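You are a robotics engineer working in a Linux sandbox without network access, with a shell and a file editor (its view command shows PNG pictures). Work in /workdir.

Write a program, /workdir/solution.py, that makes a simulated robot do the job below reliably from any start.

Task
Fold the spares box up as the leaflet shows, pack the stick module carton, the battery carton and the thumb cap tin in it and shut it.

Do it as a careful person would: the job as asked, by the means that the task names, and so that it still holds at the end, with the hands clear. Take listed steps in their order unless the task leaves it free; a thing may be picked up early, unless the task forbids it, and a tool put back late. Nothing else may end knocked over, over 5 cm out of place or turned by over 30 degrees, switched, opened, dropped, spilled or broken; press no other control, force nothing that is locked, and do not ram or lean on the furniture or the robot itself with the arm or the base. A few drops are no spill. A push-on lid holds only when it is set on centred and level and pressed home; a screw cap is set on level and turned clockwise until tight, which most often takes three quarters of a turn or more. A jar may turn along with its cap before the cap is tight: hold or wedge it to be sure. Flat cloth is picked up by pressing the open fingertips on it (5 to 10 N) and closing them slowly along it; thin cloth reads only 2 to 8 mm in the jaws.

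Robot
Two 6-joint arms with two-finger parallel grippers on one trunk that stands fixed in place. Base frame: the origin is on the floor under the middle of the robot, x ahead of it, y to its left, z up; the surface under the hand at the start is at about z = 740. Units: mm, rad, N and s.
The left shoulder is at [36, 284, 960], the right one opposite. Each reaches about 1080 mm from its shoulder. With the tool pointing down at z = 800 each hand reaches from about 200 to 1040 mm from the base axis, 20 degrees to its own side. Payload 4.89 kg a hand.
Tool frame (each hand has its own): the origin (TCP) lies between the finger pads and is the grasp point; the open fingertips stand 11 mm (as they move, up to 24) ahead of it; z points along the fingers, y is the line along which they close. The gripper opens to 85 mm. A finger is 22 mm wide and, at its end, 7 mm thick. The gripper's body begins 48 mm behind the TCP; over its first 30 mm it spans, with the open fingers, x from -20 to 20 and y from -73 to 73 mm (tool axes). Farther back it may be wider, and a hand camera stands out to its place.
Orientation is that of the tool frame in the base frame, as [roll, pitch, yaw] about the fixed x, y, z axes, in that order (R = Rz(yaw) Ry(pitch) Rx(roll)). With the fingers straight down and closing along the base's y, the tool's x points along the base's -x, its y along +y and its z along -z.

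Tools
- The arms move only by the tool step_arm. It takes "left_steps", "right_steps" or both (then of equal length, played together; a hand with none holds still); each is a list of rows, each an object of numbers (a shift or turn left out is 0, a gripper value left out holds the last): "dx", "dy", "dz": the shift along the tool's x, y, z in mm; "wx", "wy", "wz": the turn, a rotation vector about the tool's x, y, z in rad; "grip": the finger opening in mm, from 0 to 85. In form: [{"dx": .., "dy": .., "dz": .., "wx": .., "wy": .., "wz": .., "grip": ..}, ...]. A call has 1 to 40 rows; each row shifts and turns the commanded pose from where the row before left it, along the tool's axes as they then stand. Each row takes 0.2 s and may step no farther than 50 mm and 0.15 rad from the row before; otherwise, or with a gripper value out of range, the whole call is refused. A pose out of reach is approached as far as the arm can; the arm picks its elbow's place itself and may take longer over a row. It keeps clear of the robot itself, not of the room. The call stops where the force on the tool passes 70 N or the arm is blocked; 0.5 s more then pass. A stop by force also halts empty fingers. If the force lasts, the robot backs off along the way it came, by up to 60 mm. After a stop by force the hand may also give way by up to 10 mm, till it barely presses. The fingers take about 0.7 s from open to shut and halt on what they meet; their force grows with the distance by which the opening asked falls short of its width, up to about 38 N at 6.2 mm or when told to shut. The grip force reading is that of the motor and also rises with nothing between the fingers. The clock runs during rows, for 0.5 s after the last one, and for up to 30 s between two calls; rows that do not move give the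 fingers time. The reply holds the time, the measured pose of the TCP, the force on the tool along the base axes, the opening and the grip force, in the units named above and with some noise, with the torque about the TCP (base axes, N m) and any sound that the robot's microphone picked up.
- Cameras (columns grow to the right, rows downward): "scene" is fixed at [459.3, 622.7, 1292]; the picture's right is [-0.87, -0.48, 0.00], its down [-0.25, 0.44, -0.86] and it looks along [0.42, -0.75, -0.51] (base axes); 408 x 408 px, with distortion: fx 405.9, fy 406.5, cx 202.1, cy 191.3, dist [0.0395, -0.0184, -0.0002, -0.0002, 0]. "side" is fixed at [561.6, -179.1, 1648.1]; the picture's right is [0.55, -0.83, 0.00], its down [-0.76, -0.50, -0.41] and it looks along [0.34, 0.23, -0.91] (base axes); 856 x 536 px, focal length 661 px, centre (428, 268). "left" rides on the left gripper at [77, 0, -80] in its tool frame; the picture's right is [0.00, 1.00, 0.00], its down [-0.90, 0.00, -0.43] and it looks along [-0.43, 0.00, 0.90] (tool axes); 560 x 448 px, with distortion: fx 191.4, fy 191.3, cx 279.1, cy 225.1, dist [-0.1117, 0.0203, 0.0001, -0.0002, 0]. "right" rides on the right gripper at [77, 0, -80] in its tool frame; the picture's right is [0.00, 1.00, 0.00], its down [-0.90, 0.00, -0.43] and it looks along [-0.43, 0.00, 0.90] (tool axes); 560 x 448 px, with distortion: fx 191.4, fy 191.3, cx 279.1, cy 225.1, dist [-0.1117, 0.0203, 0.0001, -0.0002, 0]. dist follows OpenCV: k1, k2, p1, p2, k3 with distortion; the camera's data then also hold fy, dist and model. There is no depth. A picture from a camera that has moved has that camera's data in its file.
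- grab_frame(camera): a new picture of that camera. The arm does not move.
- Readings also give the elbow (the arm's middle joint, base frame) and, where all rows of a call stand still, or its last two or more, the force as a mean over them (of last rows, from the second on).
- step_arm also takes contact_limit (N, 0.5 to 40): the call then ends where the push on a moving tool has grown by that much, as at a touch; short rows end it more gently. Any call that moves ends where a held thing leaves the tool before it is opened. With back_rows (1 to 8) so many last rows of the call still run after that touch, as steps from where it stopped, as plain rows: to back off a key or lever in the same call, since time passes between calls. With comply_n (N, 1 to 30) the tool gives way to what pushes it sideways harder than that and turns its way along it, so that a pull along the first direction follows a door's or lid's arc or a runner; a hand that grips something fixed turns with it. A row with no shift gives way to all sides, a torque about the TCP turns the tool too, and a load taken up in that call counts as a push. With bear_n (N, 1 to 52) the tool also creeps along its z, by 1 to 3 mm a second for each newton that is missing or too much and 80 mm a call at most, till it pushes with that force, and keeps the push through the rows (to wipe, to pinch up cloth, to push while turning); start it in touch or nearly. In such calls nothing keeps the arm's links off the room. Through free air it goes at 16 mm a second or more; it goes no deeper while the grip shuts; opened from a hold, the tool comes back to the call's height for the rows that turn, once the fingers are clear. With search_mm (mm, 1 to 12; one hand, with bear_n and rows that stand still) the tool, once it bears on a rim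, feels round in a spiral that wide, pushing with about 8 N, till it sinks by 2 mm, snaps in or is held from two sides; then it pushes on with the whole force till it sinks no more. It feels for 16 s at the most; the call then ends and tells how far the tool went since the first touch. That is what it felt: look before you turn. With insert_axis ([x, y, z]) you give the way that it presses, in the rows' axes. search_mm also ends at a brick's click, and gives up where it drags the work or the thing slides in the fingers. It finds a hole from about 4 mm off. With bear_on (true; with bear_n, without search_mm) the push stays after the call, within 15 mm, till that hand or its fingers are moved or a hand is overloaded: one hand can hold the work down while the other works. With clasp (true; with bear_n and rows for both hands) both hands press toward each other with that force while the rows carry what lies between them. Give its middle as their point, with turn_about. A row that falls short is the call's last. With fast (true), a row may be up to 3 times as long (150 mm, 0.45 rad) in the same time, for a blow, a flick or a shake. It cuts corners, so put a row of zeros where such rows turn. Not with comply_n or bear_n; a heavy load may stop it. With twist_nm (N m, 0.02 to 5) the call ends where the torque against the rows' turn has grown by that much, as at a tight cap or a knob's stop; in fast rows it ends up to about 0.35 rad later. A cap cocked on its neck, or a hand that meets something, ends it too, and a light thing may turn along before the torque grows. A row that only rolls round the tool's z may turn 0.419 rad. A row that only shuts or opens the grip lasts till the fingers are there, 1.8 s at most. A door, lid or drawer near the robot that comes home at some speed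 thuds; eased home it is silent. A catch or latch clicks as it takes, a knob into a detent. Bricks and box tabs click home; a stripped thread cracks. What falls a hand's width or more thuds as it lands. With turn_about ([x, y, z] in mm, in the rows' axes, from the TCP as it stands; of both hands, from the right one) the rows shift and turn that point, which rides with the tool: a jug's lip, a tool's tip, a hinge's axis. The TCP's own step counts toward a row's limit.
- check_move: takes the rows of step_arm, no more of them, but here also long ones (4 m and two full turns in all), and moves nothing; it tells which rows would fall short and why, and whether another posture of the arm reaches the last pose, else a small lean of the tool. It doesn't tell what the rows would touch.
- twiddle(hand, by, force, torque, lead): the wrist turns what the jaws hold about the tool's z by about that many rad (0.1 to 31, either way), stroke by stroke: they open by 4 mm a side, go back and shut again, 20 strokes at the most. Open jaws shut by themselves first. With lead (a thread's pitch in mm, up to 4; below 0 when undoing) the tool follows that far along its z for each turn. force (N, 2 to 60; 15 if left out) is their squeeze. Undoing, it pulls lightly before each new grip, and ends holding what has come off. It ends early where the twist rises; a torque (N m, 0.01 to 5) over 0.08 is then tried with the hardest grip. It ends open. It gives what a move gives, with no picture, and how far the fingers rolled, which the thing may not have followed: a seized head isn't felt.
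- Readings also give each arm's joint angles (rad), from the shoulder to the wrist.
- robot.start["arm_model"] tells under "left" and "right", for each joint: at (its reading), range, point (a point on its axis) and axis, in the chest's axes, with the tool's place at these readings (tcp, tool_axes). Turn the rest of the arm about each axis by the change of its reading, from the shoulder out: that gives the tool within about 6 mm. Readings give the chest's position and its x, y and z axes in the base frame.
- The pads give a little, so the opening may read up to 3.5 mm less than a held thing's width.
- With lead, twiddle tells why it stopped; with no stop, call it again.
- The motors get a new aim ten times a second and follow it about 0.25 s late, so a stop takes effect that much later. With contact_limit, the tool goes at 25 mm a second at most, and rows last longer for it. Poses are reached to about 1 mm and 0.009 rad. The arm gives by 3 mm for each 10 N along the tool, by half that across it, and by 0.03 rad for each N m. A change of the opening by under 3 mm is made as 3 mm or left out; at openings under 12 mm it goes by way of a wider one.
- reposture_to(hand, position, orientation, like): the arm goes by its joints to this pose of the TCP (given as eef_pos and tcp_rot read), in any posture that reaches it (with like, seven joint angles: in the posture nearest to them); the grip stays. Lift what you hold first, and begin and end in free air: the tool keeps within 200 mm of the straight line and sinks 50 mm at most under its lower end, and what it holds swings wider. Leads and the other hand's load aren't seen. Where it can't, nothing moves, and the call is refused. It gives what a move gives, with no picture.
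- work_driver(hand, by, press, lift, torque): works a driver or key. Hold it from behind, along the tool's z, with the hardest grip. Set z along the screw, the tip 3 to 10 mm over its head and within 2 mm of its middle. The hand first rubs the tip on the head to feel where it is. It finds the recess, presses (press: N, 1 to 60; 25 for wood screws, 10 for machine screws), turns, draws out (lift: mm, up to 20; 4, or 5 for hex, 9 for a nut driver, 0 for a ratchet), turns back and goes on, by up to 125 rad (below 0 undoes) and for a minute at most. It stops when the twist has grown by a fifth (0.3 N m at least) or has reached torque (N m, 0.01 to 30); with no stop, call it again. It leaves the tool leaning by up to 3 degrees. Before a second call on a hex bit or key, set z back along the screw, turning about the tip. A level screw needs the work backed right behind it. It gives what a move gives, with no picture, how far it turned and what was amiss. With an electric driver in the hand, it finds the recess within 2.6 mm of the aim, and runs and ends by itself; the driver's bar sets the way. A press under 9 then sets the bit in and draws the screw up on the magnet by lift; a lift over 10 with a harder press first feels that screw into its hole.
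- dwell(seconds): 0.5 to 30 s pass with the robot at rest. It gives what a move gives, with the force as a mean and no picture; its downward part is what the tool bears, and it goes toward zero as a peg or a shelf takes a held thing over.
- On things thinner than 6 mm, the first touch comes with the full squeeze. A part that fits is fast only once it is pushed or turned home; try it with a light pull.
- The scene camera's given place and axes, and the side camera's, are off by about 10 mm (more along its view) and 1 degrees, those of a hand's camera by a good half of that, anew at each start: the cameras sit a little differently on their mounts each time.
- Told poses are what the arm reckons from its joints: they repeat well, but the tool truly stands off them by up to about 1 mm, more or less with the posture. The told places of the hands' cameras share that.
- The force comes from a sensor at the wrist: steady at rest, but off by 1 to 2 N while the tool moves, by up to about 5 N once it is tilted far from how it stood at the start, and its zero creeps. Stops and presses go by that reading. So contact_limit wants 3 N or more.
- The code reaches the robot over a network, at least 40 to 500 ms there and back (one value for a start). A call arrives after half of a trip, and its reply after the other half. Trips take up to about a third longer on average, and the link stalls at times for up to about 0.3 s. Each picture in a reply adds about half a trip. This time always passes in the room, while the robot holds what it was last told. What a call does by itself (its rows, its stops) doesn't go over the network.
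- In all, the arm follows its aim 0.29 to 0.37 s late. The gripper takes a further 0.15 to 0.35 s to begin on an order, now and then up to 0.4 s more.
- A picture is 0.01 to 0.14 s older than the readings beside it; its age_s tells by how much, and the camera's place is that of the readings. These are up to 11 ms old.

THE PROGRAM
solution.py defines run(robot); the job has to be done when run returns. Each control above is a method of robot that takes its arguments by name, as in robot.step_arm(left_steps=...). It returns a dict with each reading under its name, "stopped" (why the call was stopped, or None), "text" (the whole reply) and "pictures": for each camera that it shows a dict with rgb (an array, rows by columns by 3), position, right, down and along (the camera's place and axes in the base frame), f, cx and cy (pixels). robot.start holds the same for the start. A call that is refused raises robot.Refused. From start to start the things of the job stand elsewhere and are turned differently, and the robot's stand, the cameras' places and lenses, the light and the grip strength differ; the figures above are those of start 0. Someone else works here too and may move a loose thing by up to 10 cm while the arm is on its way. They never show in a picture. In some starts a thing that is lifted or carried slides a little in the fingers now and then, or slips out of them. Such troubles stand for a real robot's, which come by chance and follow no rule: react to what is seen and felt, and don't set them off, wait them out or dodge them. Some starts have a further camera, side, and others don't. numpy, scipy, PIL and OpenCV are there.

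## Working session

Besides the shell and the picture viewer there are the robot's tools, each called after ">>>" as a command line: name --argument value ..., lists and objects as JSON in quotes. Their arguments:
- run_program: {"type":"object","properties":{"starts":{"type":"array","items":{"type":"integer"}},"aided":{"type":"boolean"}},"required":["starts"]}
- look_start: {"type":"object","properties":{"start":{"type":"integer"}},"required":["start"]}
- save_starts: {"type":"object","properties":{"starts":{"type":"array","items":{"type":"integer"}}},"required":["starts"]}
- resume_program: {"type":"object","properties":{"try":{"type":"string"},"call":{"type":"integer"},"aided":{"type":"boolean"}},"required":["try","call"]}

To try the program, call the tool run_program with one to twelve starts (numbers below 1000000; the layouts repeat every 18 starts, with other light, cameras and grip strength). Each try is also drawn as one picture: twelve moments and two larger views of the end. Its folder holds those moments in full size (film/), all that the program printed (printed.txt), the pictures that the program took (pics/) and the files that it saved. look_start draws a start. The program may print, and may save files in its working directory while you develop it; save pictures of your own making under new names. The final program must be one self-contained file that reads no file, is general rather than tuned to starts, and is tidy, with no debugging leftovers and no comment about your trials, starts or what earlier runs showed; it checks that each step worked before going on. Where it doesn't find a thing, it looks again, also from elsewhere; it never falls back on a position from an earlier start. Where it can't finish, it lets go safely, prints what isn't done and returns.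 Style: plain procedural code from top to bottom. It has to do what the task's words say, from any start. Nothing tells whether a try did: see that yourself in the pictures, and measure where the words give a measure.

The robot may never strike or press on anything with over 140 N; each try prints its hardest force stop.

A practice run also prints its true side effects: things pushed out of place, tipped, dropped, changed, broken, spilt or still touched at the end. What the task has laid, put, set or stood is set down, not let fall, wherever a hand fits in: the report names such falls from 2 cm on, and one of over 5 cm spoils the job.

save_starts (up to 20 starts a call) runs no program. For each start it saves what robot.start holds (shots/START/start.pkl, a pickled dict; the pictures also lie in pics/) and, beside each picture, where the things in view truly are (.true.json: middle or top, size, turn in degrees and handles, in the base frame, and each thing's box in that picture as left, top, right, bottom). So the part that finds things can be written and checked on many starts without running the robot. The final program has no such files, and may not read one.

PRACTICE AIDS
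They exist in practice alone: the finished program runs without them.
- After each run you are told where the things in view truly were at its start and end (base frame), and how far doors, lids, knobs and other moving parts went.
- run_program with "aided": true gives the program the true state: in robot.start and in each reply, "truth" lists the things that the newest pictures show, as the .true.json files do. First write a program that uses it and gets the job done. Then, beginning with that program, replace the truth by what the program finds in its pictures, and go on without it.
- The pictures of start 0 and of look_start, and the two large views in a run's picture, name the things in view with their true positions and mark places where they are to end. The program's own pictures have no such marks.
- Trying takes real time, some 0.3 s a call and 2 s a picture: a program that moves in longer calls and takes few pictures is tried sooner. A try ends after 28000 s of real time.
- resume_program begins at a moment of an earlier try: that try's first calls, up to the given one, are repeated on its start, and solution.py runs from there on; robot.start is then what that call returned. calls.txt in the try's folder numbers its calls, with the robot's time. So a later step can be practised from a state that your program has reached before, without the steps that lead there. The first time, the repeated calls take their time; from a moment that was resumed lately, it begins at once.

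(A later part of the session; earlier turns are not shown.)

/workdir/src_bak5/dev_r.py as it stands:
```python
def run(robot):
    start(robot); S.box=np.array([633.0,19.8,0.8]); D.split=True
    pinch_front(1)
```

```bash
cd /workdir; cat src/d_fold.py
```

```text
# ---------------------------------------------------------------- folding

def look_from(s, u, *unsure):
    """Takes a hand over its own side of the box and measures the box around u."""
    go(s, [raised(s, 110)] + [aim((u + 55, 75 * s, 125), DOWN)] * 3)
    measure_box(s, *unsure)


def descend(s, waypoint):
    if go(s, [waypoint], contact_limit=9) != "done":
        raise RuntimeError(f"something is in the way of the {HAND[s]} hand")


def box_is_at(place, within=5):
    return np.abs(place[:2] - S.box[:2]).max() < within and abs(wrap(place[2] - S.box[2])) < 2


def drag_blank(place):
    """Slides the flat blank to a place under two fingertips."""
    for _ in range(7):
        if box_is_at(place):
            return
        spot = {s: np.array([20.0, 108 * s, 0]) for s in BOTH}
        move({s: [raised(s, 60), aim(spot[s] + (0, 0, 60), DOWN, 0), aim(spot[s] + (0, 0, 5), DOWN, 0)]
              for s in BOTH})
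        move({s: [aim(spot[s] + (-1, 0, -3), DOWN, 0)] for s in BOTH}, speed=25)
        paths = {}
        for s in BOTH:
            gap = np.r_[place[:2], S.table] + rot("z", place[2]) @ spot[s] - to_base(spot[s])
            gap *= 1.08 + 2.5 / max(np.linalg.norm(gap), 2.5)
            paths[s] = [(S.aim[s][0] + gap, rot("z", wrap(place[2] - S.box[2])) @ S.aim[s][1], 0)]
        move(paths, speed=30, turn=0.25)
        S.box = np.array(place, float)
        move({s: [raised(s, 50)] + [aim((55, 130 * s, 125), DOWN, 0)] * 3 for s in BOTH})
        measure_box(-1)
    raise RuntimeError("the blank could not be slid to the table's edge")


def hold_and_look(s, u, v, look_u):
    """Pins a flat panel to the table with the closed fingers, and looks at the box with the other hand."""
    axes, edge = rot("x", -15 * s) @ sideways(s), fingertip(x=11)
    go(s, [raised(s, 95), aim((u, v, 75), axes, 0, edge), aim((u, v, 56), axes, 0, edge)])
    descend(s, aim((u, v, 7), axes, 0, edge))
    bear_down(s, 35)
    look_from(-s, look_u)
    if np.linalg.norm(where(s, edge)[:2] - (u, v)) > 14:
        raise RuntimeError("the box has been moved")


def let_go_of_panel(holder):
    step_aside(-holder)
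    lift_off(holder)
    step_aside(holder)


def on_flap(flap, out, z, width, lean, up=0):
    """The waypoint with the outer finger's pad at a distance out from a flap's hinge."""
    place = np.r_[flap.hinge + flap.outward * out, z]
    return aim(place, leaning(flap.outward, lean) @ flap.axes, width, fingertip(width, pad=flap.pad, up=up))


def lift_flap(s, flap):
    """Feels for the edge of a flat flap and levers it up to 45 degrees.

    Returns the felt offset of the hinge and the felt height of the table.
    """
    def at(out, z):
        return on_flap(flap, out, z, 85, 3)

    length, pad = flap.length, fingertip(85, pad=flap.pad)
    go(s, [raised(s, 80), at(length + 6, 50)])
    for _ in range(5):
        go(s, [at(length + 6, 12)] + [at(length + 6, 3)] * 3, settle=True)
        zero = force(s)
        push(s, (0, 0, -1), 4, zero, 4, 10)
        z = where(s, pad)[2]
        go(s, [at(length + 6, z - 1.2)])
        felt = push(s, np.r_[-flap.outward, 0], 13, zero, 9, 17)
        if felt < 9:
            go(s, [shifted(s, (0, 0, 8))])
            continue
        edge = (where(s, pad)[:2] - flap.hinge) @ flap.outward
        aimed = (to_box(S.aim[s][0] + S.aim[s][1] @ pad)[:2] - flap.hinge) @ flap.outward
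        offset, z = edge + 1.6 - length, z - 0.4
        radius = aimed - offset
        go(s, [at(offset + radius * cos(a), z + radius * sin(a))
               for a in (3, 6, 10, 14, 18, 23, 28, 33, 39, 45, 45)], speed=25)
        if np.linalg.norm(force(s) - zero) > 5:
            go(s, [at(offset + (length + 4) * cos(45), z + (length + 4) * sin(45)),
                   at(offset + length + 6, z + 25)], speed=60)
            return offset, z
        go(s, [at(length + 6, z + length * sin(45))])
    return 0, 0


def flap_edge(flap, angle, radius):
    """Where a flap's outer face lies at this angle and radius: out from the hinge, and height."""
    return radius * ray(angle) + CARD / 2 * (ray(angle - 90) + (0, 1))


def stand_flap(s, flap, angle, width, lean):
    """Pushes a flap from its present angle to upright with the pad, and returns the felt offsets."""
    offsets = np.array(lift_flap(s, flap) if angle < 14 else (0, 0))

    def at(place):
        return on_flap(flap, *(offsets + place), width, lean, 9)

    start = max(12, flap_edge(flap, angle - 8, flap.length)[1])
    clear = flap.length + 10
    over = [raised(s, 80), at((clear, 60))] if angle >= 14 else []
    go(s, over + [at((clear, start + 4))] * 2 + [at((clear - 2, start))], speed=60)
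    go(s, [at(flap_edge(flap, a, flap.length) - (lead, 0))
           for a, lead in ((16, 1), (24, 2.5), (32, 3), (40, 3), (50, 2), (62, 1), (75, 0), (87, 0))
           if a > angle - 10], speed=40)
    return offsets


def overfold(s, flap, angle, top):
    """Folds a flap far past upright, so that it springs back to about upright."""
    offsets = stand_flap(s, flap, angle, 30, 15)

    def at(place):
        return on_flap(flap, *(offsets + place), 30, 15, 9)

    def face(a):
        return at(flap_edge(flap, a, flap.length - 9))

    go(s, [at(flap_edge(flap, 90, flap.length))] + [face(a) for a in np.linspace(105, top, 5)], speed=40)
    call("dwell", seconds=4)
    go(s, [face(top - 20), face(top - 45), face(top - 70),
           at((18, flap.length - 5)), at((18, flap.length + 25))], speed=80)


def crease_pair(name, u, hinge, length, least):
    """Overfolds the left and the right one of a pair of flaps, each held down by the other hand."""
    for s in BOTH:
        if S.fold[name, s] >= least:
            continue
        flap = SimpleNamespace(hinge=np.array([u, s * hinge]), outward=np.array([0.0, s]),
                               length=length, axes=DOWN, pad=s)
        ears = [swings((ear, s), first=-45) for ear in ("front ear", "back ear") if name == "side"]
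        hold_and_look(-s, u * 0.93 + 5, -s * (hinge - 26.5), u * 0.8)
        for top in (143, 144, 146):
            overfold(s, flap, S.fold[name, s], top)
            look_from(s, u * 0.8, swings((name, s)), *ears)
            if S.fold[name, s] >= least:
                break
        else:
            raise RuntimeError(f"the {HAND[s]} {name} does not stand")
        let_go_of_panel(-s)


def fold_sides():
    get_ready()
    crease_pair("side", 0, SIDE_HINGE, SIDE_WIDTH, 76)


def fold_wings():
    get_ready()
    crease_pair("wing", 172, WING_HINGE, WING_WIDTH, 82)


def fold_ear(s, end):
    """Swings an ear in and squeezes it toward its side wall; it springs back to square."""
    def at(beyond, inside, z=14, width=42):
        place = (end * (EAR_HINGE + beyond), s * (SIDE_HINGE - inside), z)
        return aim(place, DOWN, width, fingertip(width, pad=-s))

    go(s, [raised(s, 95), at(34, -34, 70), at(34, -34)])
    go(s, [at(34, 5), at(28, 20), at(16, 28), at(-5, 29), at(-30, 28)], speed=50)
    go(s, [at(-36, 27, width=32), at(-39, 25.75, width=27)], speed=25)
    call("dwell", seconds=4)
    go(s, [at(-39, 33)] * 3, speed=30)
    go(s, [at(-25, 32), at(0, 32), at(18, 30), at(18, 30, 70)], speed=60)


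def fold_ears():
    get_ready()
    for s in BOTH:
        hold_and_look(-s, 5, -s * 55, 0)
        for ear, end in ((("front ear", s), -1), (("back ear", s), 1)):
            for _ in range(3):
                if S.fold[ear] < 78:
                    fold_ear(s, end)
                    look_from(s, 0, swings(ear, first=-45))
            if S.fold[ear] < 78:
                raise RuntimeError(f"the {HAND[s]} {ear[0]} does not stay in")
        let_go_of_panel(-s)


def brace(s):
    """Pins the floor with one finger while the other holds the side wall upright."""
    axes, pad = backwards(20), fingertip(76, x=11, pad=-s)
    go(s, [raised(s, 110), aim((30, 140 * s, 110), sideways(s), 76), aim((25, 103 * s, 75), axes, 76, pad)])
    go(s, [aim((25, 103 * s, 8), axes, 76, pad), aim((25, s * (SIDE_HINGE + CARD / 2), 8), axes, 76, pad)],
       speed=60)
    bear_down(s, 50)


def front_ray(angle):
    return ray(180 - angle)


def on_front(wall, radius, gap=0):
    """The place (u, z) on the front wall's outer face at this fold angle."""
    return (FRONT_HINGE, CARD / 2) + front_ray(wall) * radius + front_ray(wall - 90) * (CARD / 2 + gap)


def on_inner(wall, roll, radius, gap=0):
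    """The place (u, z) on the inner wall's outer face, with the wall top's and its own fold adding up to roll."""
    corner = on_front(wall, FRONT_HEIGHT, -CARD / 2) + front_ray(wall + min(roll / 2, 64)) * TOP_WIDTH
    return corner + front_ray(wall + roll) * radius + front_ray(wall + roll - 90) * (CARD / 2 + gap)


def roll_front(s):
    """Raises the overhanging front panel from below and rolls it over the ears into the tray."""
    def at(place, lean, x, up=0):
        axes = rot("x", -s * np.interp(lean, [0, 30], [18, 0])) @ rot("y", -lean) @ DOWN
        return aim((place[0], 22 * s, place[1]), axes, 0, (x, 7 * s, reach(0) - up))

    def rolling(wall, roll, lean, radius):
        slant = max(180 - wall - roll - lean, 0)
        gap = min(22 * cos(slant), INNER_HEIGHT - radius) * sin(slant) / cos(slant)
        return at(on_inner(wall, roll, radius, gap), lean, 11)

    go(s, [raised(s, 110, 0), aim((-120, 150 * s, 90), DOWN, 0), at((-172, 70), 35, -11, 14)]
       + [at((-168, 0), 35, -11, 14)] * 3, settle=True)
    go(s, [at(on_front(a, r, -CARD / 2), 35, -11, 14)
           for a, r in ((0, 92), (5, 90), (15, 89), (30, 88), (45, 87), (60, 86))]
       + [at(on_front(78, 78, -CARD / 2), 38, -11), rolling(84, 16, 45, 21), rolling(89, 26, 50, 28),
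          rolling(90, 45, 52, 33)], speed=50)
    zero = force(s)
    for stage in (((62, 42, 33), (80, 28, 33)), ((95, 14, 33), (110, 4, 32)), ((125, 0, 31), (140, -2, 30)),
                  ((155, -4, 29), (170, -5, 27)), ((180, -5, 26),), ((188, -5, 25),)):
        go(s, [rolling(90, *pose) for pose in stage for _ in range(2)], speed=25)
        if np.linalg.norm(force(s) - zero) > (25 if stage[0][0] < 180 else 14):
            break
    call("dwell", seconds=5)
    go(s, [shifted(s, (14, 0, 0))], speed=30)
    lift_off(s, 60)


def pinch_front(s):
    """Stands the rolled front wall up between the fingers and closes it, with the tabs over their slots."""
    def at(place, lean, width, back=0):
        axes = rot("y", -lean) @ sideways(s)
        return aim(np.array([place[0], 45 * s, place[1]]) - back * axes[:, 2], axes, width, fingertip(width, pad=-s))

    start = on_front(42, 32, 3)
    go(s, [raised(s, 110, 37), aim((-130, 90 * s, 110), sideways(s), 37), at(start, 66, 37, 55), at(start, 66, 37, 25)])
    go(s, [at(start, 66, 37)] + [at(on_front(wall, radius), lean, 37) for wall, radius, lean in (
        (52, 34, 56), (70, 34, 38), (88, 32, 20), (90, 26, 10), (90, 18, 3), (90, 10, 0))], speed=30)
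    for width, radius in ((31, 9), (25, 9), (19, 11), (13, 13)):
        go(s, [at(on_front(90, radius), 0, width)] * 3, speed=40)
    go(s, [aim((-58.4, 45 * s, 15), sideways(s), 0, fingertip(9))] * 5)
    return 7 < opening(s) < 11.5


def slide_box(s, place):
    """Slides the box, which this hand pinches, to a place."""
    position, axes = S.aim[s]
    arm, path = to_box(position), []
    change = np.r_[place[:2] - S.box[:2], wrap(place[2] - S.box[2])]
    for part in np.linspace(0, 1, 2 + int(abs(change[2]) / 15))[1:]:
        x, y, yaw = S.box + part * change
        path.append((np.r_[x, y, S.table] + rot("z", yaw) @ arm, rot("z", part * change[2]) @ axes, None))
    go(s, path + path[-1:] * 2, speed=60, turn=0.4)
    S.box = S.box + change


def press_tabs_home(s):
    """Presses the wall top until the tabs click in; the other hand draws the wall down with it and lets go."""
    axes, edge = rot("x", -15 * s) @ sideways(s), fingertip(x=11)
    go(s, [raised(s, 110, 0), aim((-57, 52 * s, 85), axes, 0, edge), aim((-57, 52 * s, 52), axes, 0, edge)])
    bear_down(s, 46)
    go(-s, [shifted(-s, (0, 0, -9))] * 4, speed=15)
    wait(-s, 5, 30)
    call("dwell", seconds=2)
    lift_off(-s, 60)
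    lift_off(s, 30)
    step_aside(-s, 110)
    step_aside(s, 110)


def lock_front():
    """Rolls the front wall over the ears and clicks its tabs into the floor."""
    if S.fold["front", 0] > 82:
        return
    get_ready()
    hold_and_look(1, 5, 55, 0)
    brace(-1)
    lift_off(1)
    step_aside(1)
    if S.fold["inner", 0] < 40:
        roll_front(1)
    pinched = pinch_front(1)
    if not pinched:
        wait(1, 5, 66)
        go(1, [shifted(1, (-25, 0, 10)), shifted(1, (-45, 0, 70))], speed=60)
        step_aside(1, 110)
    lift_off(-1, 60)
    go(-1, [aim((20, -160, 85), sideways(-1))])
    if pinched:
        slide_box(1, S.work + (52, 0, 0))
        press_tabs_home(-1)
        S.fold.update({**LOCKED, ("side", 1): 90, ("side", -1): 90})
    look_from(-1, 0, [LOCKED] + UNLOCKED)
    if S.fold["front", 0] < 82:
        raise RuntimeError("the front wall's tabs are not locked")


def grip_side(s):
    """Pinches the top of a side wall."""
    place = np.array([-15, s * (SIDE_HINGE + 29 * cos(S.fold["side", s])), 29])
    go(s, [raised(s, 110, 24), aim(place + (0, 0, 50), DOWN, 24), aim(place + (0, 0, 26), DOWN, 24)])
    descend(s, aim(place, DOWN, 24))
    wait(s, 4, 0)
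    if opening(s) < 0.8:
        raise RuntimeError("the side wall is not between the fingers")


def free_side(s):
    wait(s, 3, 24)
    go(s, [raised(s, 110)])


def carry_box(s, place):
    """Slides the tray to a place by a side wall."""
    for _ in range(4):
        grip_side(s)
        slide_box(s, place)
        free_side(s)
        look_at_tray(s)
        if box_is_at(place, 8):
            return
    raise RuntimeError("the box could not be slid to its place")


def look_at_tray(s):
    go(s, [raised(s, 110)] + [aim((20, 60 * s, 135), DOWN)] * 3)
    measure_box(s)


def get_ready():
    """Brings the box to the place of work and clears the space around it."""
    look_at_tray(-1)
    standing = [s for s in (-1, 1) if S.fold["side", s] > 70]
    if not standing:
        drag_blank(S.work)
    elif not box_is_at(S.work, 8):
        step_aside(-standing[0], 120, 175)
        carry_box(standing[0], S.work)
    make_room()


def look_at_lid(s):
    go(s, [raised(s, 110), aim((0, 130 * s, 265), DOWN, None, LENS)]
       + [aim((45, 110 * s, 265), rot("y", -12) @ DOWN, None, LENS)] * 3)
    measure_box(s, swings(("back", 0), ("lid", 0), last=60), swings(("flap", 0)))


def on_lid(back, lid, radius, above=CARD / 2):
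    """The place (u, z) on the lid's outer face at these fold angles."""
    return (BACK_HINGE, CARD / 2) + BACK_HEIGHT * ray(back) + radius * ray(back + lid) + above * ray(back + lid - 90)


def raise_back():
    """Creases the lid flap, pinches it and swings the lid and the back wall up by it.

    The flap is folded no farther than square: its spring is what holds the lid shut.
    """
    flap = SimpleNamespace(hinge=np.array([TUCK_HINGE, 30]), outward=np.array([1.0, 0]),
                           length=TUCK_LENGTH, axes=sideways(1), pad=1)

    def at(angle, width, back_off=0, ahead=0):
        lean = 0.85 * angle
        place = on_lid(angle, 0, LID_LENGTH + 0.15 * min(angle, 10), 0) + (18 + back_off) * ray(lean + 90)
        axes = rot("y", -lean) @ rot("x", -min(angle / 2, 10)) @ sideways(1)
        return aim((place[0] + ahead, 30, place[1]), axes, width, fingertip(width))

    if S.fold["back", 0] > 22:
        return
    get_ready()
    hold_and_look(-1, 135, -50, 140)
    stand_flap(1, flap, S.fold["flap", 0], 60, 3)
    go(1, [at(0, 40, ahead=-15), at(0, 20, ahead=-6), at(0, 12, ahead=-2)], speed=25)
    go(1, [at(0, 0)] * 4)
    if opening(1) < 0.8:
        raise RuntimeError("the lid flap is not between the fingers")
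    lift_off(-1)
    step_aside(-1)
    grip_side(-1)
    go(1, [at(a, 0) for a in (10, 25, 40, 55, 70, 82, 91, 98)], speed=60)
    call("dwell", seconds=4)
    go(1, [at(a, 0) for a in (85, 72, 60)], speed=80)
    wait(1, 2, 45)
    go(1, [at(60, 45, 50)])
    S.fold.update({("back", 0): 33, ("lid", 0): 13, ("flap", 0): 49})
    step_aside(1, 210)
    free_side(-1)
    look_at_lid(-1)
    if S.fold["back", 0] < 22:
        raise RuntimeError("the back wall is not raised")


def shut_lid():
    """Swings the lid down with the left hand while the right one steers its flap in."""
    lean, width = 34, 66
    axes, pad = rot("y", lean) @ sideways(1), fingertip(width, pad=-1)

    def behind(place):
        return aim((place[0], 0, place[1]), axes, width, pad - (0, 7, 0))

    def astride(ajar):
        """One finger is on the lid, the other one behind the back wall."""
        ahead = width * cos(lean) - 3.5
        return aim((BACK_HINGE - ahead, 0, BACK_HEIGHT + CARD + ahead * sin(ajar) / cos(ajar)), axes, width, pad)

    def in_front(u, z, tilt=0, x=-11):
        return aim((u, 0, z), rot("y", -tilt) @ DOWN, 0, fingertip(x=x))

    # The right hand holds the box by the outer edge of the wall top.
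    hold = [in_front(-64, RIM + 3.6, 30, -4)] + [in_front(-61.8, RIM - 5.4, 30, -4)] * 3
    go(-1, [raised(-1, 110, 0), in_front(-90, 85, 30, -4), hold[0]])
    zero = force(-1)
    go(-1, hold, speed=25)
    if (force(-1) - zero)[2] < 3:
        raise RuntimeError("the front wall is not under the fingers")

    # The left hand swings the back wall upright and the lid over, wings first.
    back, lid = S.fold["back", 0], S.fold["lid", 0]
    start = on_lid(back, lid, 96, 16)
    go(1, [raised(1, 210), behind((start[0] + 25, 190)), behind(start + (15, 35)), behind(start)])
    go(1, [behind(on_lid(a, max(lid, 5), 99)) for a in (48, 62, 75, 88) if a > back], speed=60)
    go(1, [behind(on_lid(89, a, r)) for a, r in ((12, 96), (25, 88), (35, 80), (46, 72), (56, 64)) if a > lid]
       + [astride(28), astride(24)], speed=40)
    call("dwell", seconds=3)

    # The right hand pushes the flap's edge in behind the wall and guides it down.
    go(-1, [in_front(-63, RIM + 5.6, 30), in_front(-72, RIM + 4.6, 22), in_front(-80, RIM + 2.6)], speed=40)
    go(-1, [in_front(u, RIM + 2.6) for u in (-70, -64, -57, -50, -50)], speed=15)
    zero = force(1)
    go(1, [astride(ajar) for ajar in (18, 12, 6, 6)], speed=15)
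    entered = (force(1) - zero)[2] < 7
    if entered:
        go(-1, [in_front(-62, RIM + 4.6), in_front(-95, 70, 15)], speed=40)
        go(1, [shifted(1, (6, 0, 5)), shifted(1, (10, 0, 45))], speed=40)
        go(1, [aim((-20, 0, RIM + 30), sideways(1), 0)] * 3)
        go(1, [aim((-20, 0, RIM + 0.5), sideways(1), 0)] * 2, speed=20)
        call("dwell", seconds=4)
        go(1, [shifted(1, (0, 0, 15))], speed=20)
        S.fold.update(SHUT)
    else:
        go(1, [astride(25)], speed=20)
        go(-1, [in_front(-80, RIM + 2.6), in_front(-72, RIM + 4.6, 22)] + hold, speed=40)
        go(1, [behind(on_lid(*pose)) for pose in ((89, 56, 64), (85, 46, 80), (45, 40, 99))], speed=60)
        S.fold.update({("back", 0): 50, ("lid", 0): 42})
        lift_off(-1, 30)
    go(1, [shifted(1, (50, 0, 40)), aim((190, 0, 170), sideways(1), 0)])


def is_shut():
    return S.fold["back", 0] > 80 and abs(S.fold["back", 0] + S.fold["lid", 0] - 180) < 5


def turn_and_shut():
    """Turns the box side-on to the robot, so that the arms work from its front and back, and shuts it."""
    if is_shut():
        return
    place = S.work + (77, -10, 90)
    step_aside(1, 210, 280)
    go(1, [(np.r_[place[:2] + (30, 280), S.table + 210], DOWN, 0)])
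    look_at_tray(-1)
    if not box_is_at(place, 15):
        carry_box(-1, place)
    shut_lid()
    go(-1, [raised(-1, 110)] + [aim((-170, 0, 150), rot("y", -25) @ DOWN, None, LENS)] * 3)
    measure_box(-1, swings(("back", 0), ("lid", 0), first=6, last=99))
    if not is_shut():
        raise RuntimeError("the lid does not stay shut")
```

```bash
cd /workdir; cat src/c_items.py src/e_pack.py src/f_run.py
```

```text
# ---------------------------------------------------------------- seeing the table and the items

def on_plane(view, pixels, height):
    """The points at a height over the table that these pixels show."""
    place, axes = camera(view)
    flat = cv2.undistortPoints((np.reshape(pixels, (-1, 1, 2)) - view.centre) / view.focal, np.eye(3), np.array(view.dist))
    rays = np.c_[flat[:, 0], np.ones(len(flat))] @ axes.T
    return place + rays * (S.table + height - place[2]) / np.minimum(rays[:, 2:], -0.01)


def tint_of(view):
    """Each pixel's log(B/R) and log(G/R), balanced by the wood and the card, and which pixels show those."""
    light = cv2.GaussianBlur(view.light, (0, 0), 0.6)
    tint = light[..., [2, 1]] - light[..., :1]
    lit = light.max(2) > 3.9
    warm = lit & (tint[..., 0] < np.percentile(tint[lit, 0], 85) - 0.25)
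    return tint - np.median(tint[warm], 0) - (0.5, 0.19), warm


def table_edges(views):
    """The x of the table's front edge and the y of its left edge: where the wood ends."""
    x, y = np.mgrid[480:900, -250:560]
    points = np.stack([x, y, np.full(x.shape, S.table)], -1)
    front, left = 0, 0
    for view in views:
        pixels = project(view, points)
        wood = sample(tint_of(view)[0][..., 0] < -0.27, pixels).astype(float)
        clear = ndimage.minimum_filter(sample(view.clear, pixels), 9)
        front += (ndimage.gaussian_filter1d(wood, 2, 0, 1) * clear).sum(1)
        left -= (ndimage.gaussian_filter1d(wood, 2, 1, 1) * clear).sum(0)
    return x[front.argmax(), 0], y[0, left.argmax()]


def colour_patches(view, item):
    """The outlines of the patches that have an item's colour."""
    tint, warm = tint_of(view)
    hue = np.degrees(np.arctan2(tint[..., 1], tint[..., 0])) % 360
    mask = (hue > item.hue[0]) & (hue < item.hue[1]) & (np.linalg.norm(tint, axis=2) > 0.3)
    if item.round:
        mask &= (tint[..., 1] < -0.33) & (view.light[..., 0] > np.median(view.light[warm, 0]))
        mask = cv2.morphologyEx(mask.astype(np.uint8), cv2.MORPH_CLOSE, np.ones((5, 5)))
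    mask = cv2.morphologyEx(mask.astype(np.uint8), cv2.MORPH_OPEN, np.ones((3, 3)))
    outlines = cv2.findContours(mask, cv2.RETR_EXTERNAL, cv2.CHAIN_APPROX_SIMPLE)[0]
    return [outline[:, 0].astype(float) for outline in outlines if cv2.contourArea(outline) > 30]


def fit_item(view, item, outline):
    """Lays a carton, or the tin's label, on an outline; returns its pose and how far it is off, in pixels.

    The outline may lie a little inside the true one and may lack the shaded sides.
    """
    length, width, height = item.size
    top = (LABEL_RADIUS * ray(np.arange(0, 360, 15)).T if item.round
           else np.array([(i * length / 2, j * width / 2) for i in BOTH for j in BOTH]))
    directions = ray(np.arange(0, 360, 10))
    extent = (outline @ directions).max(0)
    middle = on_plane(view, (outline.min(0) + outline.max(0)) / 2, height - 3)[0]

    def misfit(values):
        x, y, yaw, margin, shade = values
        corners = np.c_[top, np.full(len(top), height)] @ rot("z", yaw).T + (x, y, S.table)
        if not item.round:
            corners = np.vstack([corners, corners - (0, 0, height * np.clip(1 - shade, 0, 1))])
        return np.r_[(project(view, corners) @ directions).max(0) - margin - extent, 4 * (margin - 1.2), 2 * shade]

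    best = min((least_squares(misfit, np.r_[middle[:2], yaw, 1.2, 0.2], loss="soft_l1", max_nfev=15)
                for yaw in ([0] if item.round else range(0, 180, 30))), key=lambda result: result.cost)
    return best.x[:3], np.abs(best.fun).mean()


def see_items(s, names):
    """Updates the poses of those of the items that a hand's camera shows on the table, and names them."""
    view, seen = take_view(s), []
    for name in names:
        fits = [fit_item(view, ITEMS[name], outline) for outline in colour_patches(view, ITEMS[name])]
        fits = [(pose, error) for pose, error in fits
                if error < 0.95 and 0 < pose[0] - S.front < 500 and 0 < S.left - pose[1] < 750]
        if fits:
            S.item[name] = min(fits, key=lambda found: found[1])[0]
            seen.append(name)
    return seen


# ---------------------------------------------------------------- packing

def item_place(name):
    """The middle of an item's underside, in the box's frame."""
    u, v, _ = to_box(np.r_[S.item[name][:2], 0])
    return np.array([u, v, CARD if abs(u) < 62 and abs(v) < 87 else 0])


def hand_for(name):
    return 1 if item_place(name)[1] > 0 else -1


def find_items(names):
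    """Looks for items from both sides of the box, and from other places while one is missing."""
    missing = set(names)
    for u, v, height, lean in ((60, 170, 280, 25), (150, 230, 300, 15), (-20, 130, 300, 0), (110, 120, 330, 35)):
        for s in BOTH:
            step_aside(s, 150)
        move({s: [aim((u, v * s, height), rot("y", -lean) @ DOWN, 0, LENS)] * 3 for s in BOTH})
        for s in BOTH:
            missing -= set(see_items(s, sorted(missing)))
        if not missing:
            return
    raise RuntimeError("the " + " and the ".join(sorted(missing)) + " could not be found")


def grasp_at(s, name, lean):
    """The tool's axes and the span between the fingers for taking an item with this lean."""
    x, y, yaw = S.item[name]
    length, width, _ = ITEMS[name].size
    bearing = np.degrees(np.arctan2(y - s * SHOULDER[1], x - SHOULDER[0]))
    if ITEMS[name].round:
        turn, span = bearing if lean else S.box[2] - 90 * s, length
    elif not lean:
        turn, span = wrap(yaw - 90 + 55 * s, 180) - 55 * s, length
    elif abs(wrap(yaw - 90 - bearing, 180)) < 50:
        turn, span = bearing + wrap(yaw - 90 - bearing, 180), length
    else:
        turn, span = bearing + wrap(yaw - bearing, 180), width
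    return rot("z", turn - S.box[2]) @ rot("y", -lean) @ DOWN, span


def least_lean(s, name):
    """The smallest lean of the tool at which the arm reaches an item with something to spare."""
    for lean, spare in ((0, 20), (15, 15), (25, 8), (32, 3), (40, 0)):
        if reaches(s, aim(item_place(name) + (spare, 0, 8), grasp_at(s, name, lean)[0])):
            return lean
    raise RuntimeError(f"the {name} is out of reach")


def via_lane(s, goal, height):
    """Waypoints to a goal by way of the lane beside the box, with the TCP at this height there."""
    above, axes, _ = raised(s, height)
    start, end = to_box(above), to_box(goal[0])
    lane = s * max(s * start[1], s * end[1], 175)
    return [(above, axes, None), (to_base((min(start[0], 250), lane, start[2])), axes, None),
            (to_base((min(end[0], 250), lane, max(end[2], height))), goal[1], goal[2]), goal]


def pick(name):
    """Takes an item, looking at it again just before; returns the grasp."""
    for _ in range(6):
        s = hand_for(name)
        step_aside(-s, 110, 230)
        lean, expected = least_lean(s, name), item_place(name)

        def at(back):
            axes, span = grasp_at(s, name, lean)
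            room = 12 if expected[2] else 24
            return aim(item_place(name) + (0, 0, 8) - back * axes[:, 2], axes, span + room, fingertip(span))

        go(s, via_lane(s, at(85), 120) + [at(85)] * 2)
        if not see_items(s, [name]):
            find_items([name])
            continue
        if np.linalg.norm(item_place(name) - expected) > 12:
            continue
        axes, span = grasp_at(s, name, lean)
        go(s, [at(60), at(28), at(28)], speed=80)
        if go(s, [at(0)], contact_limit=7) == "done":
            wait(s, 4, span - 8)
            if -5 < opening(s) - span < 3:
                S.carried = s
                grasp = SimpleNamespace(hand=s, axes=axes, lean=lean, span=span, point=fingertip(span))
                if go(s, [shifted(s, (0, 0, 28))] * 2, speed=60) == "done" and holds(grasp):
                    return grasp
                S.carried = None
        wait(s, 3, span + 20)
        go(s, [raised(s, 100)])
        see_items(s, [name])
    raise RuntimeError(f"the {name} could not be picked up")


def holds(grasp):
    return opening(grasp.hand) > grasp.span - 5


def set_down(grasp, u, v, floor, axes):
    """Lowers the held item until it touches, and lets go if that is about where the floor is."""
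    s = grasp.hand
    go(s, [aim((u, v, floor + 17), axes, None, grasp.point)], speed=45, contact_limit=6)
    go(s, [aim((u, v, floor - 2), axes, None, grasp.point)], speed=10, contact_limit=3.5)
    landed = where(s, grasp.point)[2] < floor + 18
    if landed:
        S.carried = None
        wait(s, 3, grasp.span + 12)
        go(s, [shifted(s, -60 * axes[:, 2])], speed=80)
    return landed


def free_spot(s, name):
    """A place beside the box that is clear of the other items and of the folding."""
    others = [item_place(other) for other in S.item if other != name]
    spots = [np.array([u, v * s, 0]) for u, v in ((200, 190), (170, 190), (225, 190), (140, 205), (110, 212))]
    return max(spots, key=lambda spot: min([90] + [np.linalg.norm(spot - other) for other in others]))


def park(name, grasp):
    """Sets the held item down beside the box, where an upright hand can take it."""
    s = grasp.hand
    u, v, _ = free_spot(s, name)
    goal = aim((u, v, 36), grasp.axes, None, grasp.point)
    if go(s, via_lane(s, goal, goal[0][2] - S.table), speed=100) == "done" and holds(grasp):
        set_down(grasp, u, v, 0, grasp.axes)
        S.item[name][:2] = to_base((u, v, 0))[:2]
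    S.carried = None
    go(s, [raised(s, 110, grasp.span + 20)])
    if not see_items(s, [name]):
        find_items([name])


def lies_aside(name):
    u, v, _ = item_place(name)
    return u < 260 and abs(v) > (195 if u < 135 else 165)


def make_room():
    """Moves the items that lie in the way of the folding, or far off, to the side of the box."""
    find_items(ITEMS)
    for name in ITEMS:
        for _ in range(3):
            if not lies_aside(name):
                park(name, pick(name))
        if not lies_aside(name):
            raise RuntimeError(f"the {name} could not be moved beside the box")
    for s in BOTH:
        step_aside(s, 120, 175)
    move({s: [aim((40, 175 * s, 120), DOWN)] for s in BOTH})


def is_packed(name):
    return np.abs(item_place(name)[:2] - ITEMS[name].slot).max() < 9


def pack(name):
    """Puts an item in its place in the box and looks whether it lies there."""
    u, v = ITEMS[name].slot
    for _ in range(5):
        grasp = pick(name)
        s = grasp.hand
        if grasp.lean:
            park(name, grasp)
            continue

        def at(across, height):
            return aim((u, across, height + 8), sideways(s), None, grasp.point)

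        if item_place(name)[2]:
            path = [raised(s, 85)]
        else:
            path = via_lane(s, at(175 * s, 28), 54) + [at(135 * s, 28), at(128 * s, 58)]
        landed = False
        if go(s, path + [at(v, 58)] * 3, speed=100) == "done":
            measure_box(s)
            if go(s, [at(v, 55)] * 2, speed=40) == "done" and holds(grasp):
                landed = set_down(grasp, u, v, CARD, sideways(s))
                if not landed:
                    go(s, [at(v, 70), at(175 * s, 70)], speed=80)
                    grasp.axes = sideways(s)
                    park(name, grasp)
        S.carried = None
        go(s, [raised(s, 110, grasp.span + 12), at(v, 95), at(v, 95)])
        if not see_items(s, [name]):
            find_items([name])
        if landed and is_packed(name):
            return
    raise RuntimeError(f"the {name} is not in its place in the box")


def pack_items():
    find_items(ITEMS)
    for name in ITEMS:
        if not is_packed(name):
            pack(name)


# ---------------------------------------------------------------- the job

def survey(x, y):
    """The views of both hands from high over a place on the table."""
    move({s: [raised(s, 230)] + [(np.array([x, y + 140 * s, S.table + 230]), DOWN, 0)] * 3 for s in BOTH})
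    return [with_cues(take_view(s)) for s in BOTH]


def circle_blank():
    """Three views of the blank from each hand, with the hand turned another way in each."""
    aside = {s: [(np.array([620, S.box[1] + 270 * s, S.table + 190]), DOWN, 0)] for s in BOTH}
    move(aside)
    views = []
    for s in BOTH:
        for yaw in (0, -75, 75):
            axes, shoulder = rot("z", yaw) @ DOWN, SHOULDER * (1, s)
            arm = (to_base((25, 0, 0)) - axes @ (50, 0, 0))[:2] - shoulder
            go(s, [(np.r_[shoulder + arm * min(1, 800 / np.linalg.norm(arm)), S.table + 175], axes, 0)] * 3)
            views.append(with_cues(take_view(s)))
        go(s, aside[s])
    return views


def feel_table():
    """Finds the table's height by a touch on the blank."""
    s = 1 if S.box[1] > 0 else -1
    go(s, [aim((0, 60 * s, 120), DOWN, 0)] + [aim((0, 60 * s, 30), DOWN, 0)] * 3)
    zero = force(s)
    if go(s, [shifted(s, (0, 0, -60))], speed=12, contact_limit=5) != "touched":
        raise RuntimeError("the table could not be felt")
    push(s, (0, 0, -1), 6, zero, 0.5, 6)
    S.table += where(s)[2] - CARD
    step_aside(s, 120)


def find_blank():
    """Finds the flat blank, the table's height and edges, and how the cameras sit on the hands."""
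    for x, y in STATIONS:
        S.mount = {s: np.zeros(6) for s in BOTH}
        overview = survey(x, y)
        poses = [(find_pose(view, np.array([x + 50.0, y, 0]), S.fold, 210, 49), view) for view in overview]
        S.box = max(poses, key=lambda pair: clarity(pair[1], pair[0], S.fold))[0]
        views = circle_blank()
        if calibrate(views, S.box):
            feel_table()
            calibrate(views, S.box)
            S.front, S.left = table_edges(overview)
            S.work = np.array([S.front + 37, np.clip(S.left - 270, -20, 120), 0.0])
            return
    raise RuntimeError("the blank could not be found")


def find_box():
    """Looks for the box afresh, taking no fold for granted."""
    unsure = [swings((name, s), first=-45 * ("ear" in name))
              for name in ("side", "front ear", "back ear", "wing") for s in BOTH]
    unsure += [[LOCKED] + UNLOCKED, swings(("back", 0), ("lid", 0), last=99), swings(("flap", 0))]
    for x, y in STATIONS:
        if any([see_box(view, unsure) for view in survey(x, y)]):
            return
    raise RuntimeError("the box could not be found")


def let_go():
    """Sets down what is carried and takes the hands up and out; the one that holds the box down goes last."""
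    S.aim = {s: measured(s) for s in BOTH}
    for s in sorted(BOTH, key=lambda hand: force(hand)[2]):
        if S.carried == s:
            S.carried = None
            go(s, [shifted(s, (0, 0, S.table + 15 - S.aim[s][0][2]))], contact_limit=4)
        if opening(s) > 0.8 and S.aim[s][0][2] < S.table + 170:
            wait(s, 4, min(opening(s) + 14, 85))
        position, axes = S.aim[s]
        go(s, [(position - 50 * axes[:, 2], axes, None)], speed=60)
        step_aside(s, 210, 230)


STATIONS = (720, 30), (660, 160), (660, -100)
STEPS = {
    "find the blank": find_blank,
    "fold up the sides": fold_sides,
    "fold in the ears": fold_ears,
    "lock the front wall": lock_front,
    "fold the lid's wings": fold_wings,
    "raise the back wall": raise_back,
    "pack the cartons and the tin": pack_items,
    "shut the lid": turn_and_shut,
}


def carry_out(name):
    """Does a step; after trouble it lets go, looks afresh and tries again. Tells whether the step is done."""
    for attempt in range(4):
        try:
            if attempt:
                let_go()
            if attempt and S.work is not None:
                find_box()
            STEPS[name]()
            return True
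        except (RuntimeError, S.robot.Refused) as trouble:
            print(f"Trouble with the step '{name}': {trouble}")
    return False


def run(robot):
    S.robot, S.now = robot, robot.start
    S.aim = {s: measured(s) for s in BOTH}
    S.table, S.box, S.fold = TABLE_ABOUT, np.zeros(3), dict.fromkeys(MODEL.keys[1:], 0.0)
    S.item, S.carried, S.work = {}, None, None
    left_to_do = list(STEPS)
    while left_to_do and carry_out(left_to_do[0]):
        left_to_do.pop(0)
    try:
        let_go()
    except (RuntimeError, robot.Refused) as trouble:
        print(f"The hands could not be taken clear: {trouble}")
    print("Not done: " + ", ".join(left_to_do) if left_to_do else "The box is folded, packed and shut.")
```

```bash
cd /workdir; cat src/dev_truth.py src/dev_log.py src/dev_r.py vt.py mk mkd ed.py L5; ls runs | tail -20
```

```text
# ---- dev: logging + truth
import pickle, time
np.set_printoptions(suppress=True)
LOG=open('log.txt','w')
def log(*a): LOG.write(' '.join(map(str,a))+'\n'); LOG.flush()
D=SimpleNamespace(T={},seen=[],n=0,recs=[])
KEY={'left side':('side',1),'right side':('side',-1),'left front ear':('front ear',1),'right front ear':('front ear',-1),'left back ear':('back ear',1),'right back ear':('back ear',-1),'front wall':('front',0),'wall top':('top',0),'inner wall':('inner',0),'back wall':('back',0),'lid':('lid',0),'left lid wing':('wing',1),'right lid wing':('wing',-1),'lid flap':('flap',0)}
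SH={'left side':'Ls','right side':'Rs','left front ear':'Lfe','right front ear':'Rfe','left back ear':'Lbe','right back ear':'Rbe','front wall':'fw','wall top':'wt','inner wall':'iw','back wall':'bw','lid':'lid','left lid wing':'Lw','right lid wing':'Rw','lid flap':'tk'}
PIV={'spares box':(0,0),'front wall':(-61.7,0),'back wall':(61.8,0),'left side':(0,86.4),'right side':(0,-86.4)}
def note(r):
    if 'truth' not in r: return
    for t in r['truth']: D.T[t['name'].replace('spares box ','')]=t
    D.seen=[t['name'].replace('spares box ','') for t in r['truth']]
def true_box():
    b=D.T['spares box']; A=[];Q=[]
    for n,p in PIV.items():
        if n in D.seen: A.append(p); Q.append(D.T[n].get('pivot',D.T[n]['centre'])[:2])
    if not A: A=[(0,0)]; Q=[b['centre'][:2]]
    A=np.array(A,float);Q=np.array(Q,float); a=A-A.mean(0); q=Q-Q.mean(0); y0=b['yaw']+90
    y=np.degrees(np.arctan2((a[:,0]*q[:,1]-a[:,1]*q[:,0]).sum(),(a*q).sum())) if len(A)>2 else y0
    y=y0+float(np.clip(wrap(y-y0),-.5,.5))
    return np.r_[Q.mean(0)-rot('z',y)[:2,:2]@A.mean(0),wrap(y)]
def true_fold(): return {KEY[n]:D.T[n]['now'] for n in KEY if n in D.seen}
def state(tag=''):
    o=f"[{D.n}] {tag} t={S.now['t']:.0f}"
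    if D.T:
        o+=f" box={true_box().round(1).tolist()}/{D.T['spares box']['tilt']} "+' '.join(f"{SH[n]}={D.T[n]['now']:.0f}" for n in SH if n in D.seen and abs(D.T[n]['now'])>0.6)
    if hasattr(S,'box'):
        for s in BOTH: o+=f" |{HAND[s][0]} {where(s,np.zeros(3)).round().astype(int).tolist()} F{force(s).round().astype(int).tolist()} w{opening(s):.1f}"
    log(o.replace(', ',','))
_call=call
def call(name,**kw):
    r=_call(name,**kw); D.n+=1; note(r)
    if name=='check_move' or name=='grab_frame': return r
    if r['stopped'] and 'as much as was asked' in r['stopped']: return r
    for l in r['text'].split('\n'):
        if not l.startswith(('t:','left_','right_','chest','left joints allow','right joints allow','stops so far')): log(f'   [{D.n}] >',l[:170])
    return r
def balls(p,R,w):
    e=reach(w); k=64+9*w/85; Q=[]
    for y in (-1,1):
        Q+=[(x,y*(w/2+3),e-z,5) for x in (-7,7) for z in (4,14,24,34)]
        Q+=[(0,y*(w/2+14),e-46,14),(0,y*((w/2+14+k-14)/2),(e-46-58)/2,15),(0,y*(k-13),-60,15),(0,y*(k-25),-78,18),(0,y*22,-62,21)]
    Q+=[(0,0,z,r) for z,r in ((-88,38),(-110,45),(-135,45),(-165,43),(-195,43),(-225,47),(-255,47),(-275,45))]
    Q+=[(82,0,-90,24),(60,0,-108,14)]
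    Q=np.array(Q,float); return p+Q[:,:3]@R.T,Q[:,3]
_plan=plan_rows
def plan_rows(paths,speed,turn):
    rows,heading=_plan(paths,speed,turn); at={s:[S.aim[s][0].copy(),S.aim[s][1].copy(),opening(s)] for s in BOTH}; m=1e9
    for i in range(len(heading)):
        for s in paths:
            r=rows[s][i]; at[s][0]=at[s][0]+at[s][1]@[r['dx'],r['dy'],r['dz']]; at[s][1]=at[s][1]@Rotation.from_rotvec([r['wx'],r['wy'],r['wz']]).as_matrix(); at[s][2]=r.get('grip',at[s][2])
        (P,a),(Q,b)=balls(*at[1]),balls(*at[-1]); m=min(m,(np.linalg.norm(P[:,None]-Q[None],axis=2)-a[:,None]-b[None]).min())
    if m<6: log(f'   [{D.n+1}] ! hand gap',round(m,1))
    return rows,heading
def record(s,pic,tag):
    rec=dict(n=D.n,s=s,tag=tag,pic={k:v for k,v in pic.items()},tool={k:measured(k) for k in BOTH},width={k:opening(k) for k in BOTH},
        prior=(S.box.copy(),dict(S.fold)),mount=dict(S.mount),table=S.table)
    if D.T: rec.update(box=true_box(),fold=true_fold(),allfold={KEY[n]:D.T[n]['now'] for n in KEY if n in D.T},T={k:D.T[k] for k in D.T if 'carton' in k or 'tin' in k})
    pickle.dump(rec,open(f'look_{D.n:04d}.pkl','wb'))
def traced(*names):
    for n in names:
        def mk(f,n):
            def w(*a,**k):
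                r=f(*a,**k); state(n+str([x for x in a if isinstance(x,(int,str))])+('' if r is None else '->'+str(r)[:40].replace('\n',' '))); return r
            return w
        if n in globals(): globals()[n]=mk(globals()[n],n)
D.split=False
_move=move
def move(paths,*a,**k):
    if not D.split or k.get('bear_n'): return _move(paths,*a,**k)
    n=max(len(p) for p in paths.values())
    for i in range(n):
        if i and all(np.allclose(p[min(i,len(p)-1)][0],p[min(i-1,len(p)-1)][0]) for p in paths.values()): continue
        r=_move({s:[p[min(i,len(p)-1)]]*3 for s,p in paths.items()},*a,**k); state('.')
        if r!='done': return r
    return r

# ---- dev: vision logging on top of dev_truth helpers
_take_view=take_view
def take_view(s):
    pic=call('grab_frame',camera=HAND[s])['pictures'][HAND[s]]; record(s,pic,'v'); return view_from(s,pic)
_see_box=see_box
def see_box(view,unsure):
    t=time.process_time(); ok=_see_box(view,unsure); o=f"[{D.n}] see{view.hand} ok={ok} c={clarity(view,S.box,S.fold):.2f} {time.process_time()-t:.1f}s box={S.box.round(1).tolist()}"
    o+=' '+' '.join(f"{SH[n]}={S.fold[k]:.0f}" for n,k in KEY.items() if any(k in c[0] for c in unsure))
    if D.T:
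        tf=true_fold(); e=S.box-true_box()
        if np.abs(e).max()>1.5: o+=f" ERR {e.round(1).tolist()}"
        o+=''.join(f" !{SH[n]} {S.fold[k]:.0f}/{tf[k]:.0f}" for n,k in KEY.items() if k in tf and abs(tf[k]-S.fold[k])>6)
    log(o.replace(', ',',')); return ok
_see_items=see_items
def see_items(s,names):
    seen=_see_items(s,names); o=f"[{D.n}] items{s}"
    for n in names:
        o+=f" {n[:4]}="+(str(np.r_[item_place(n)[:2],wrap(S.item[n][2]-S.box[2],180)].round().astype(int).tolist()) if n in seen else '-')
        if n in seen and n in D.seen:
            e=S.item[n]-(D.T[n]['centre'][:2]+[D.T[n]['yaw']]); e[2]=0 if ITEMS[n].round else wrap(e[2],180)
            if np.abs(e).max()>4: o+=f" ERR{e.round().tolist()}"
    log(o.replace(', ',',')); return seen
_calibrate=calibrate
def calibrate(views,box):
    ok=_calibrate(views,box); log(f"[{D.n}] calib {ok} table={S.table:.1f} box={S.box.round(1)} err={(S.box-true_box()).round(1) if D.T else ''} c={[round(float(clarity(v,S.box,S.fold)),2) for v in views]} m={[S.mount[s].round(1).tolist() for s in BOTH]}"); return ok
_carry_out=carry_out
def carry_out(name):
    ok=_carry_out(name); log(f"[{D.n}] == {name} {ok} t={S.now['t']:.0f}"+(f" edges {S.front},{S.left}" if 'blank' in name and ok else '')); pickle.dump({k:v for k,v in vars(S).items() if k not in('robot','now')},open(f'S_{D.n:04d}.pkl','wb')); return ok
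_print=print
def print(*a): _print(*a); log(f'[{D.n}] PRINT',*a)
traced('roll_front','pinch_front','press_tabs_home','shut_lid','grip_side','set_down','let_go')
_run=run
def run(robot):
    note(robot.start); _run(robot)

def restore(robot,path):
    vars(S).update(pickle.load(open(path,'rb'))); S.robot=robot; S.now=robot.start; note(robot.start); D.n=0
CASES={7:('053_start7/S_0255',[631.6,26.6,-0.5]),0:('053_start0/S_0231',None),16:('053_start16/S_0182',[632.8,122.5,-0.7])}
OFF=np.array([-2.5,-2,-1.]); DZ=0.5

def run(robot):
    note(robot.start); tb=true_box(); case=16 if tb[1]>100 else 7 if tb[0]<633 else 0
    restore(robot,'/workdir/runs/'+CASES[case][0]+'.pkl'); S.aim={s:measured(s) for s in BOTH}
    S.box=np.array(CASES[case][1] or tb)+OFF; S.table+=DZ; state('begin')
    brace(-1); lift_off(1); step_aside(1)
    D.split=SPLIT[0]; roll_front(1)
    D.split=SPLIT[1]; ok=pinch_front(1); D.split=False
    if not ok: return
    lift_off(-1, 60)
    go(-1, [aim((20, -160, 85), sideways(-1))])
    slide_box(1, S.work + (52, 0, 0)); press_tabs_home(-1)
SPLIT=(0,0)
import pickle,glob,time,sys
from PIL import Image
for f in ('a_head','b_move','c_vision','c_items'): exec(open(f'/workdir/src/{f}.py').read())
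np.set_printoptions(suppress=True,precision=1,linewidth=200)
S.table=740.
def recs(run): return [pickle.load(open(f,'rb')) for f in sorted(glob.glob(f'/workdir/runs/{run}/look_*.pkl'))]
def V(r): return with_cues(view_from(r['s'],r['pic']))
FLAT={k:0. for k in MODEL.keys[1:]}
def draw(r,v,box,fold,sc=2):
    im=cv2.resize(r['pic']['rgb'],None,fx=sc,fy=sc,interpolation=cv2.INTER_CUBIC)
    m=visible_marks(v,box,fold); p,a=mark_pixels(v,m,box,fold); c=cue_at(v.cues,m,p,a); cl=sample(v.clear,p)
    for q,k,x,ok in zip(p,m.cue,c,cl):
        col=[(0,0,255),(0,160,0),(255,0,255)][k] if x>.4 else (255,0,0)
        if ok: cv2.circle(im,tuple(int(t) for t in (q+.5)*sc*8-4),10,col,-1,cv2.LINE_AA,3)
    return im
def calib(run,verbose=True):
    R=[r for r in recs(run) if r['tag']=='m'][:8]; R=R[2:8] if R[1]['s']==-1 else R[:6]
    S.mount={s:np.zeros(6) for s in BOTH}; S.fold=dict(FLAT); vs=[V(r) for r in R]; t=time.time()
    bs=[find_pose(v,r['box']+(3,-3,1),FLAT) for v,r in zip(vs,R)]
    b=calibrate(vs,bs)
    if verbose: print(run,'err',b-R[0]['box'],S.mount,[ '%.2f'%clarity(v,b,FLAT) for v in vs],round(time.time()-t,1))
    return R,vs,b
#!/bin/bash
cd /workdir/src; out=""; for f in "$@"; do out="$out $f.py"; done; cat $out > ../solution.py; python3 -m py_compile ../solution.py
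#!/bin/bash
cd /workdir; ./mk a_head b_move c_vision c_items d_fold e_pack f_run dev_truth dev_log "$@"
def edit(p,*pairs):
    p='/workdir/src/'+p+'.py'; t=open(p).read()
    for a,b in pairs:
        if isinstance(a,tuple):
            i=t.index(a[0]); j=t.index(a[1],i) if a[1] else len(t); t=t[:i]+b+t[j:]
        else:
            assert a in t,(p,a); t=t.replace(a,b)
    open(p,'w').write(t)
#!/bin/bash
/workdir/L | sed 's/[LR]be=[0-9]* //g;s/box=//; s/ w0.0//g; s/ t=[0-9]*//' | cut -c1-200
042_start0
043_start0
044_start0
045_start0
046_start2
047_start2
048_start2
049_start2
050_start2
051_start11
051_start14
051_start3
052_start11
053_start0
053_start16
053_start7
054_start16
055_start7
056_start7
057_start7
```

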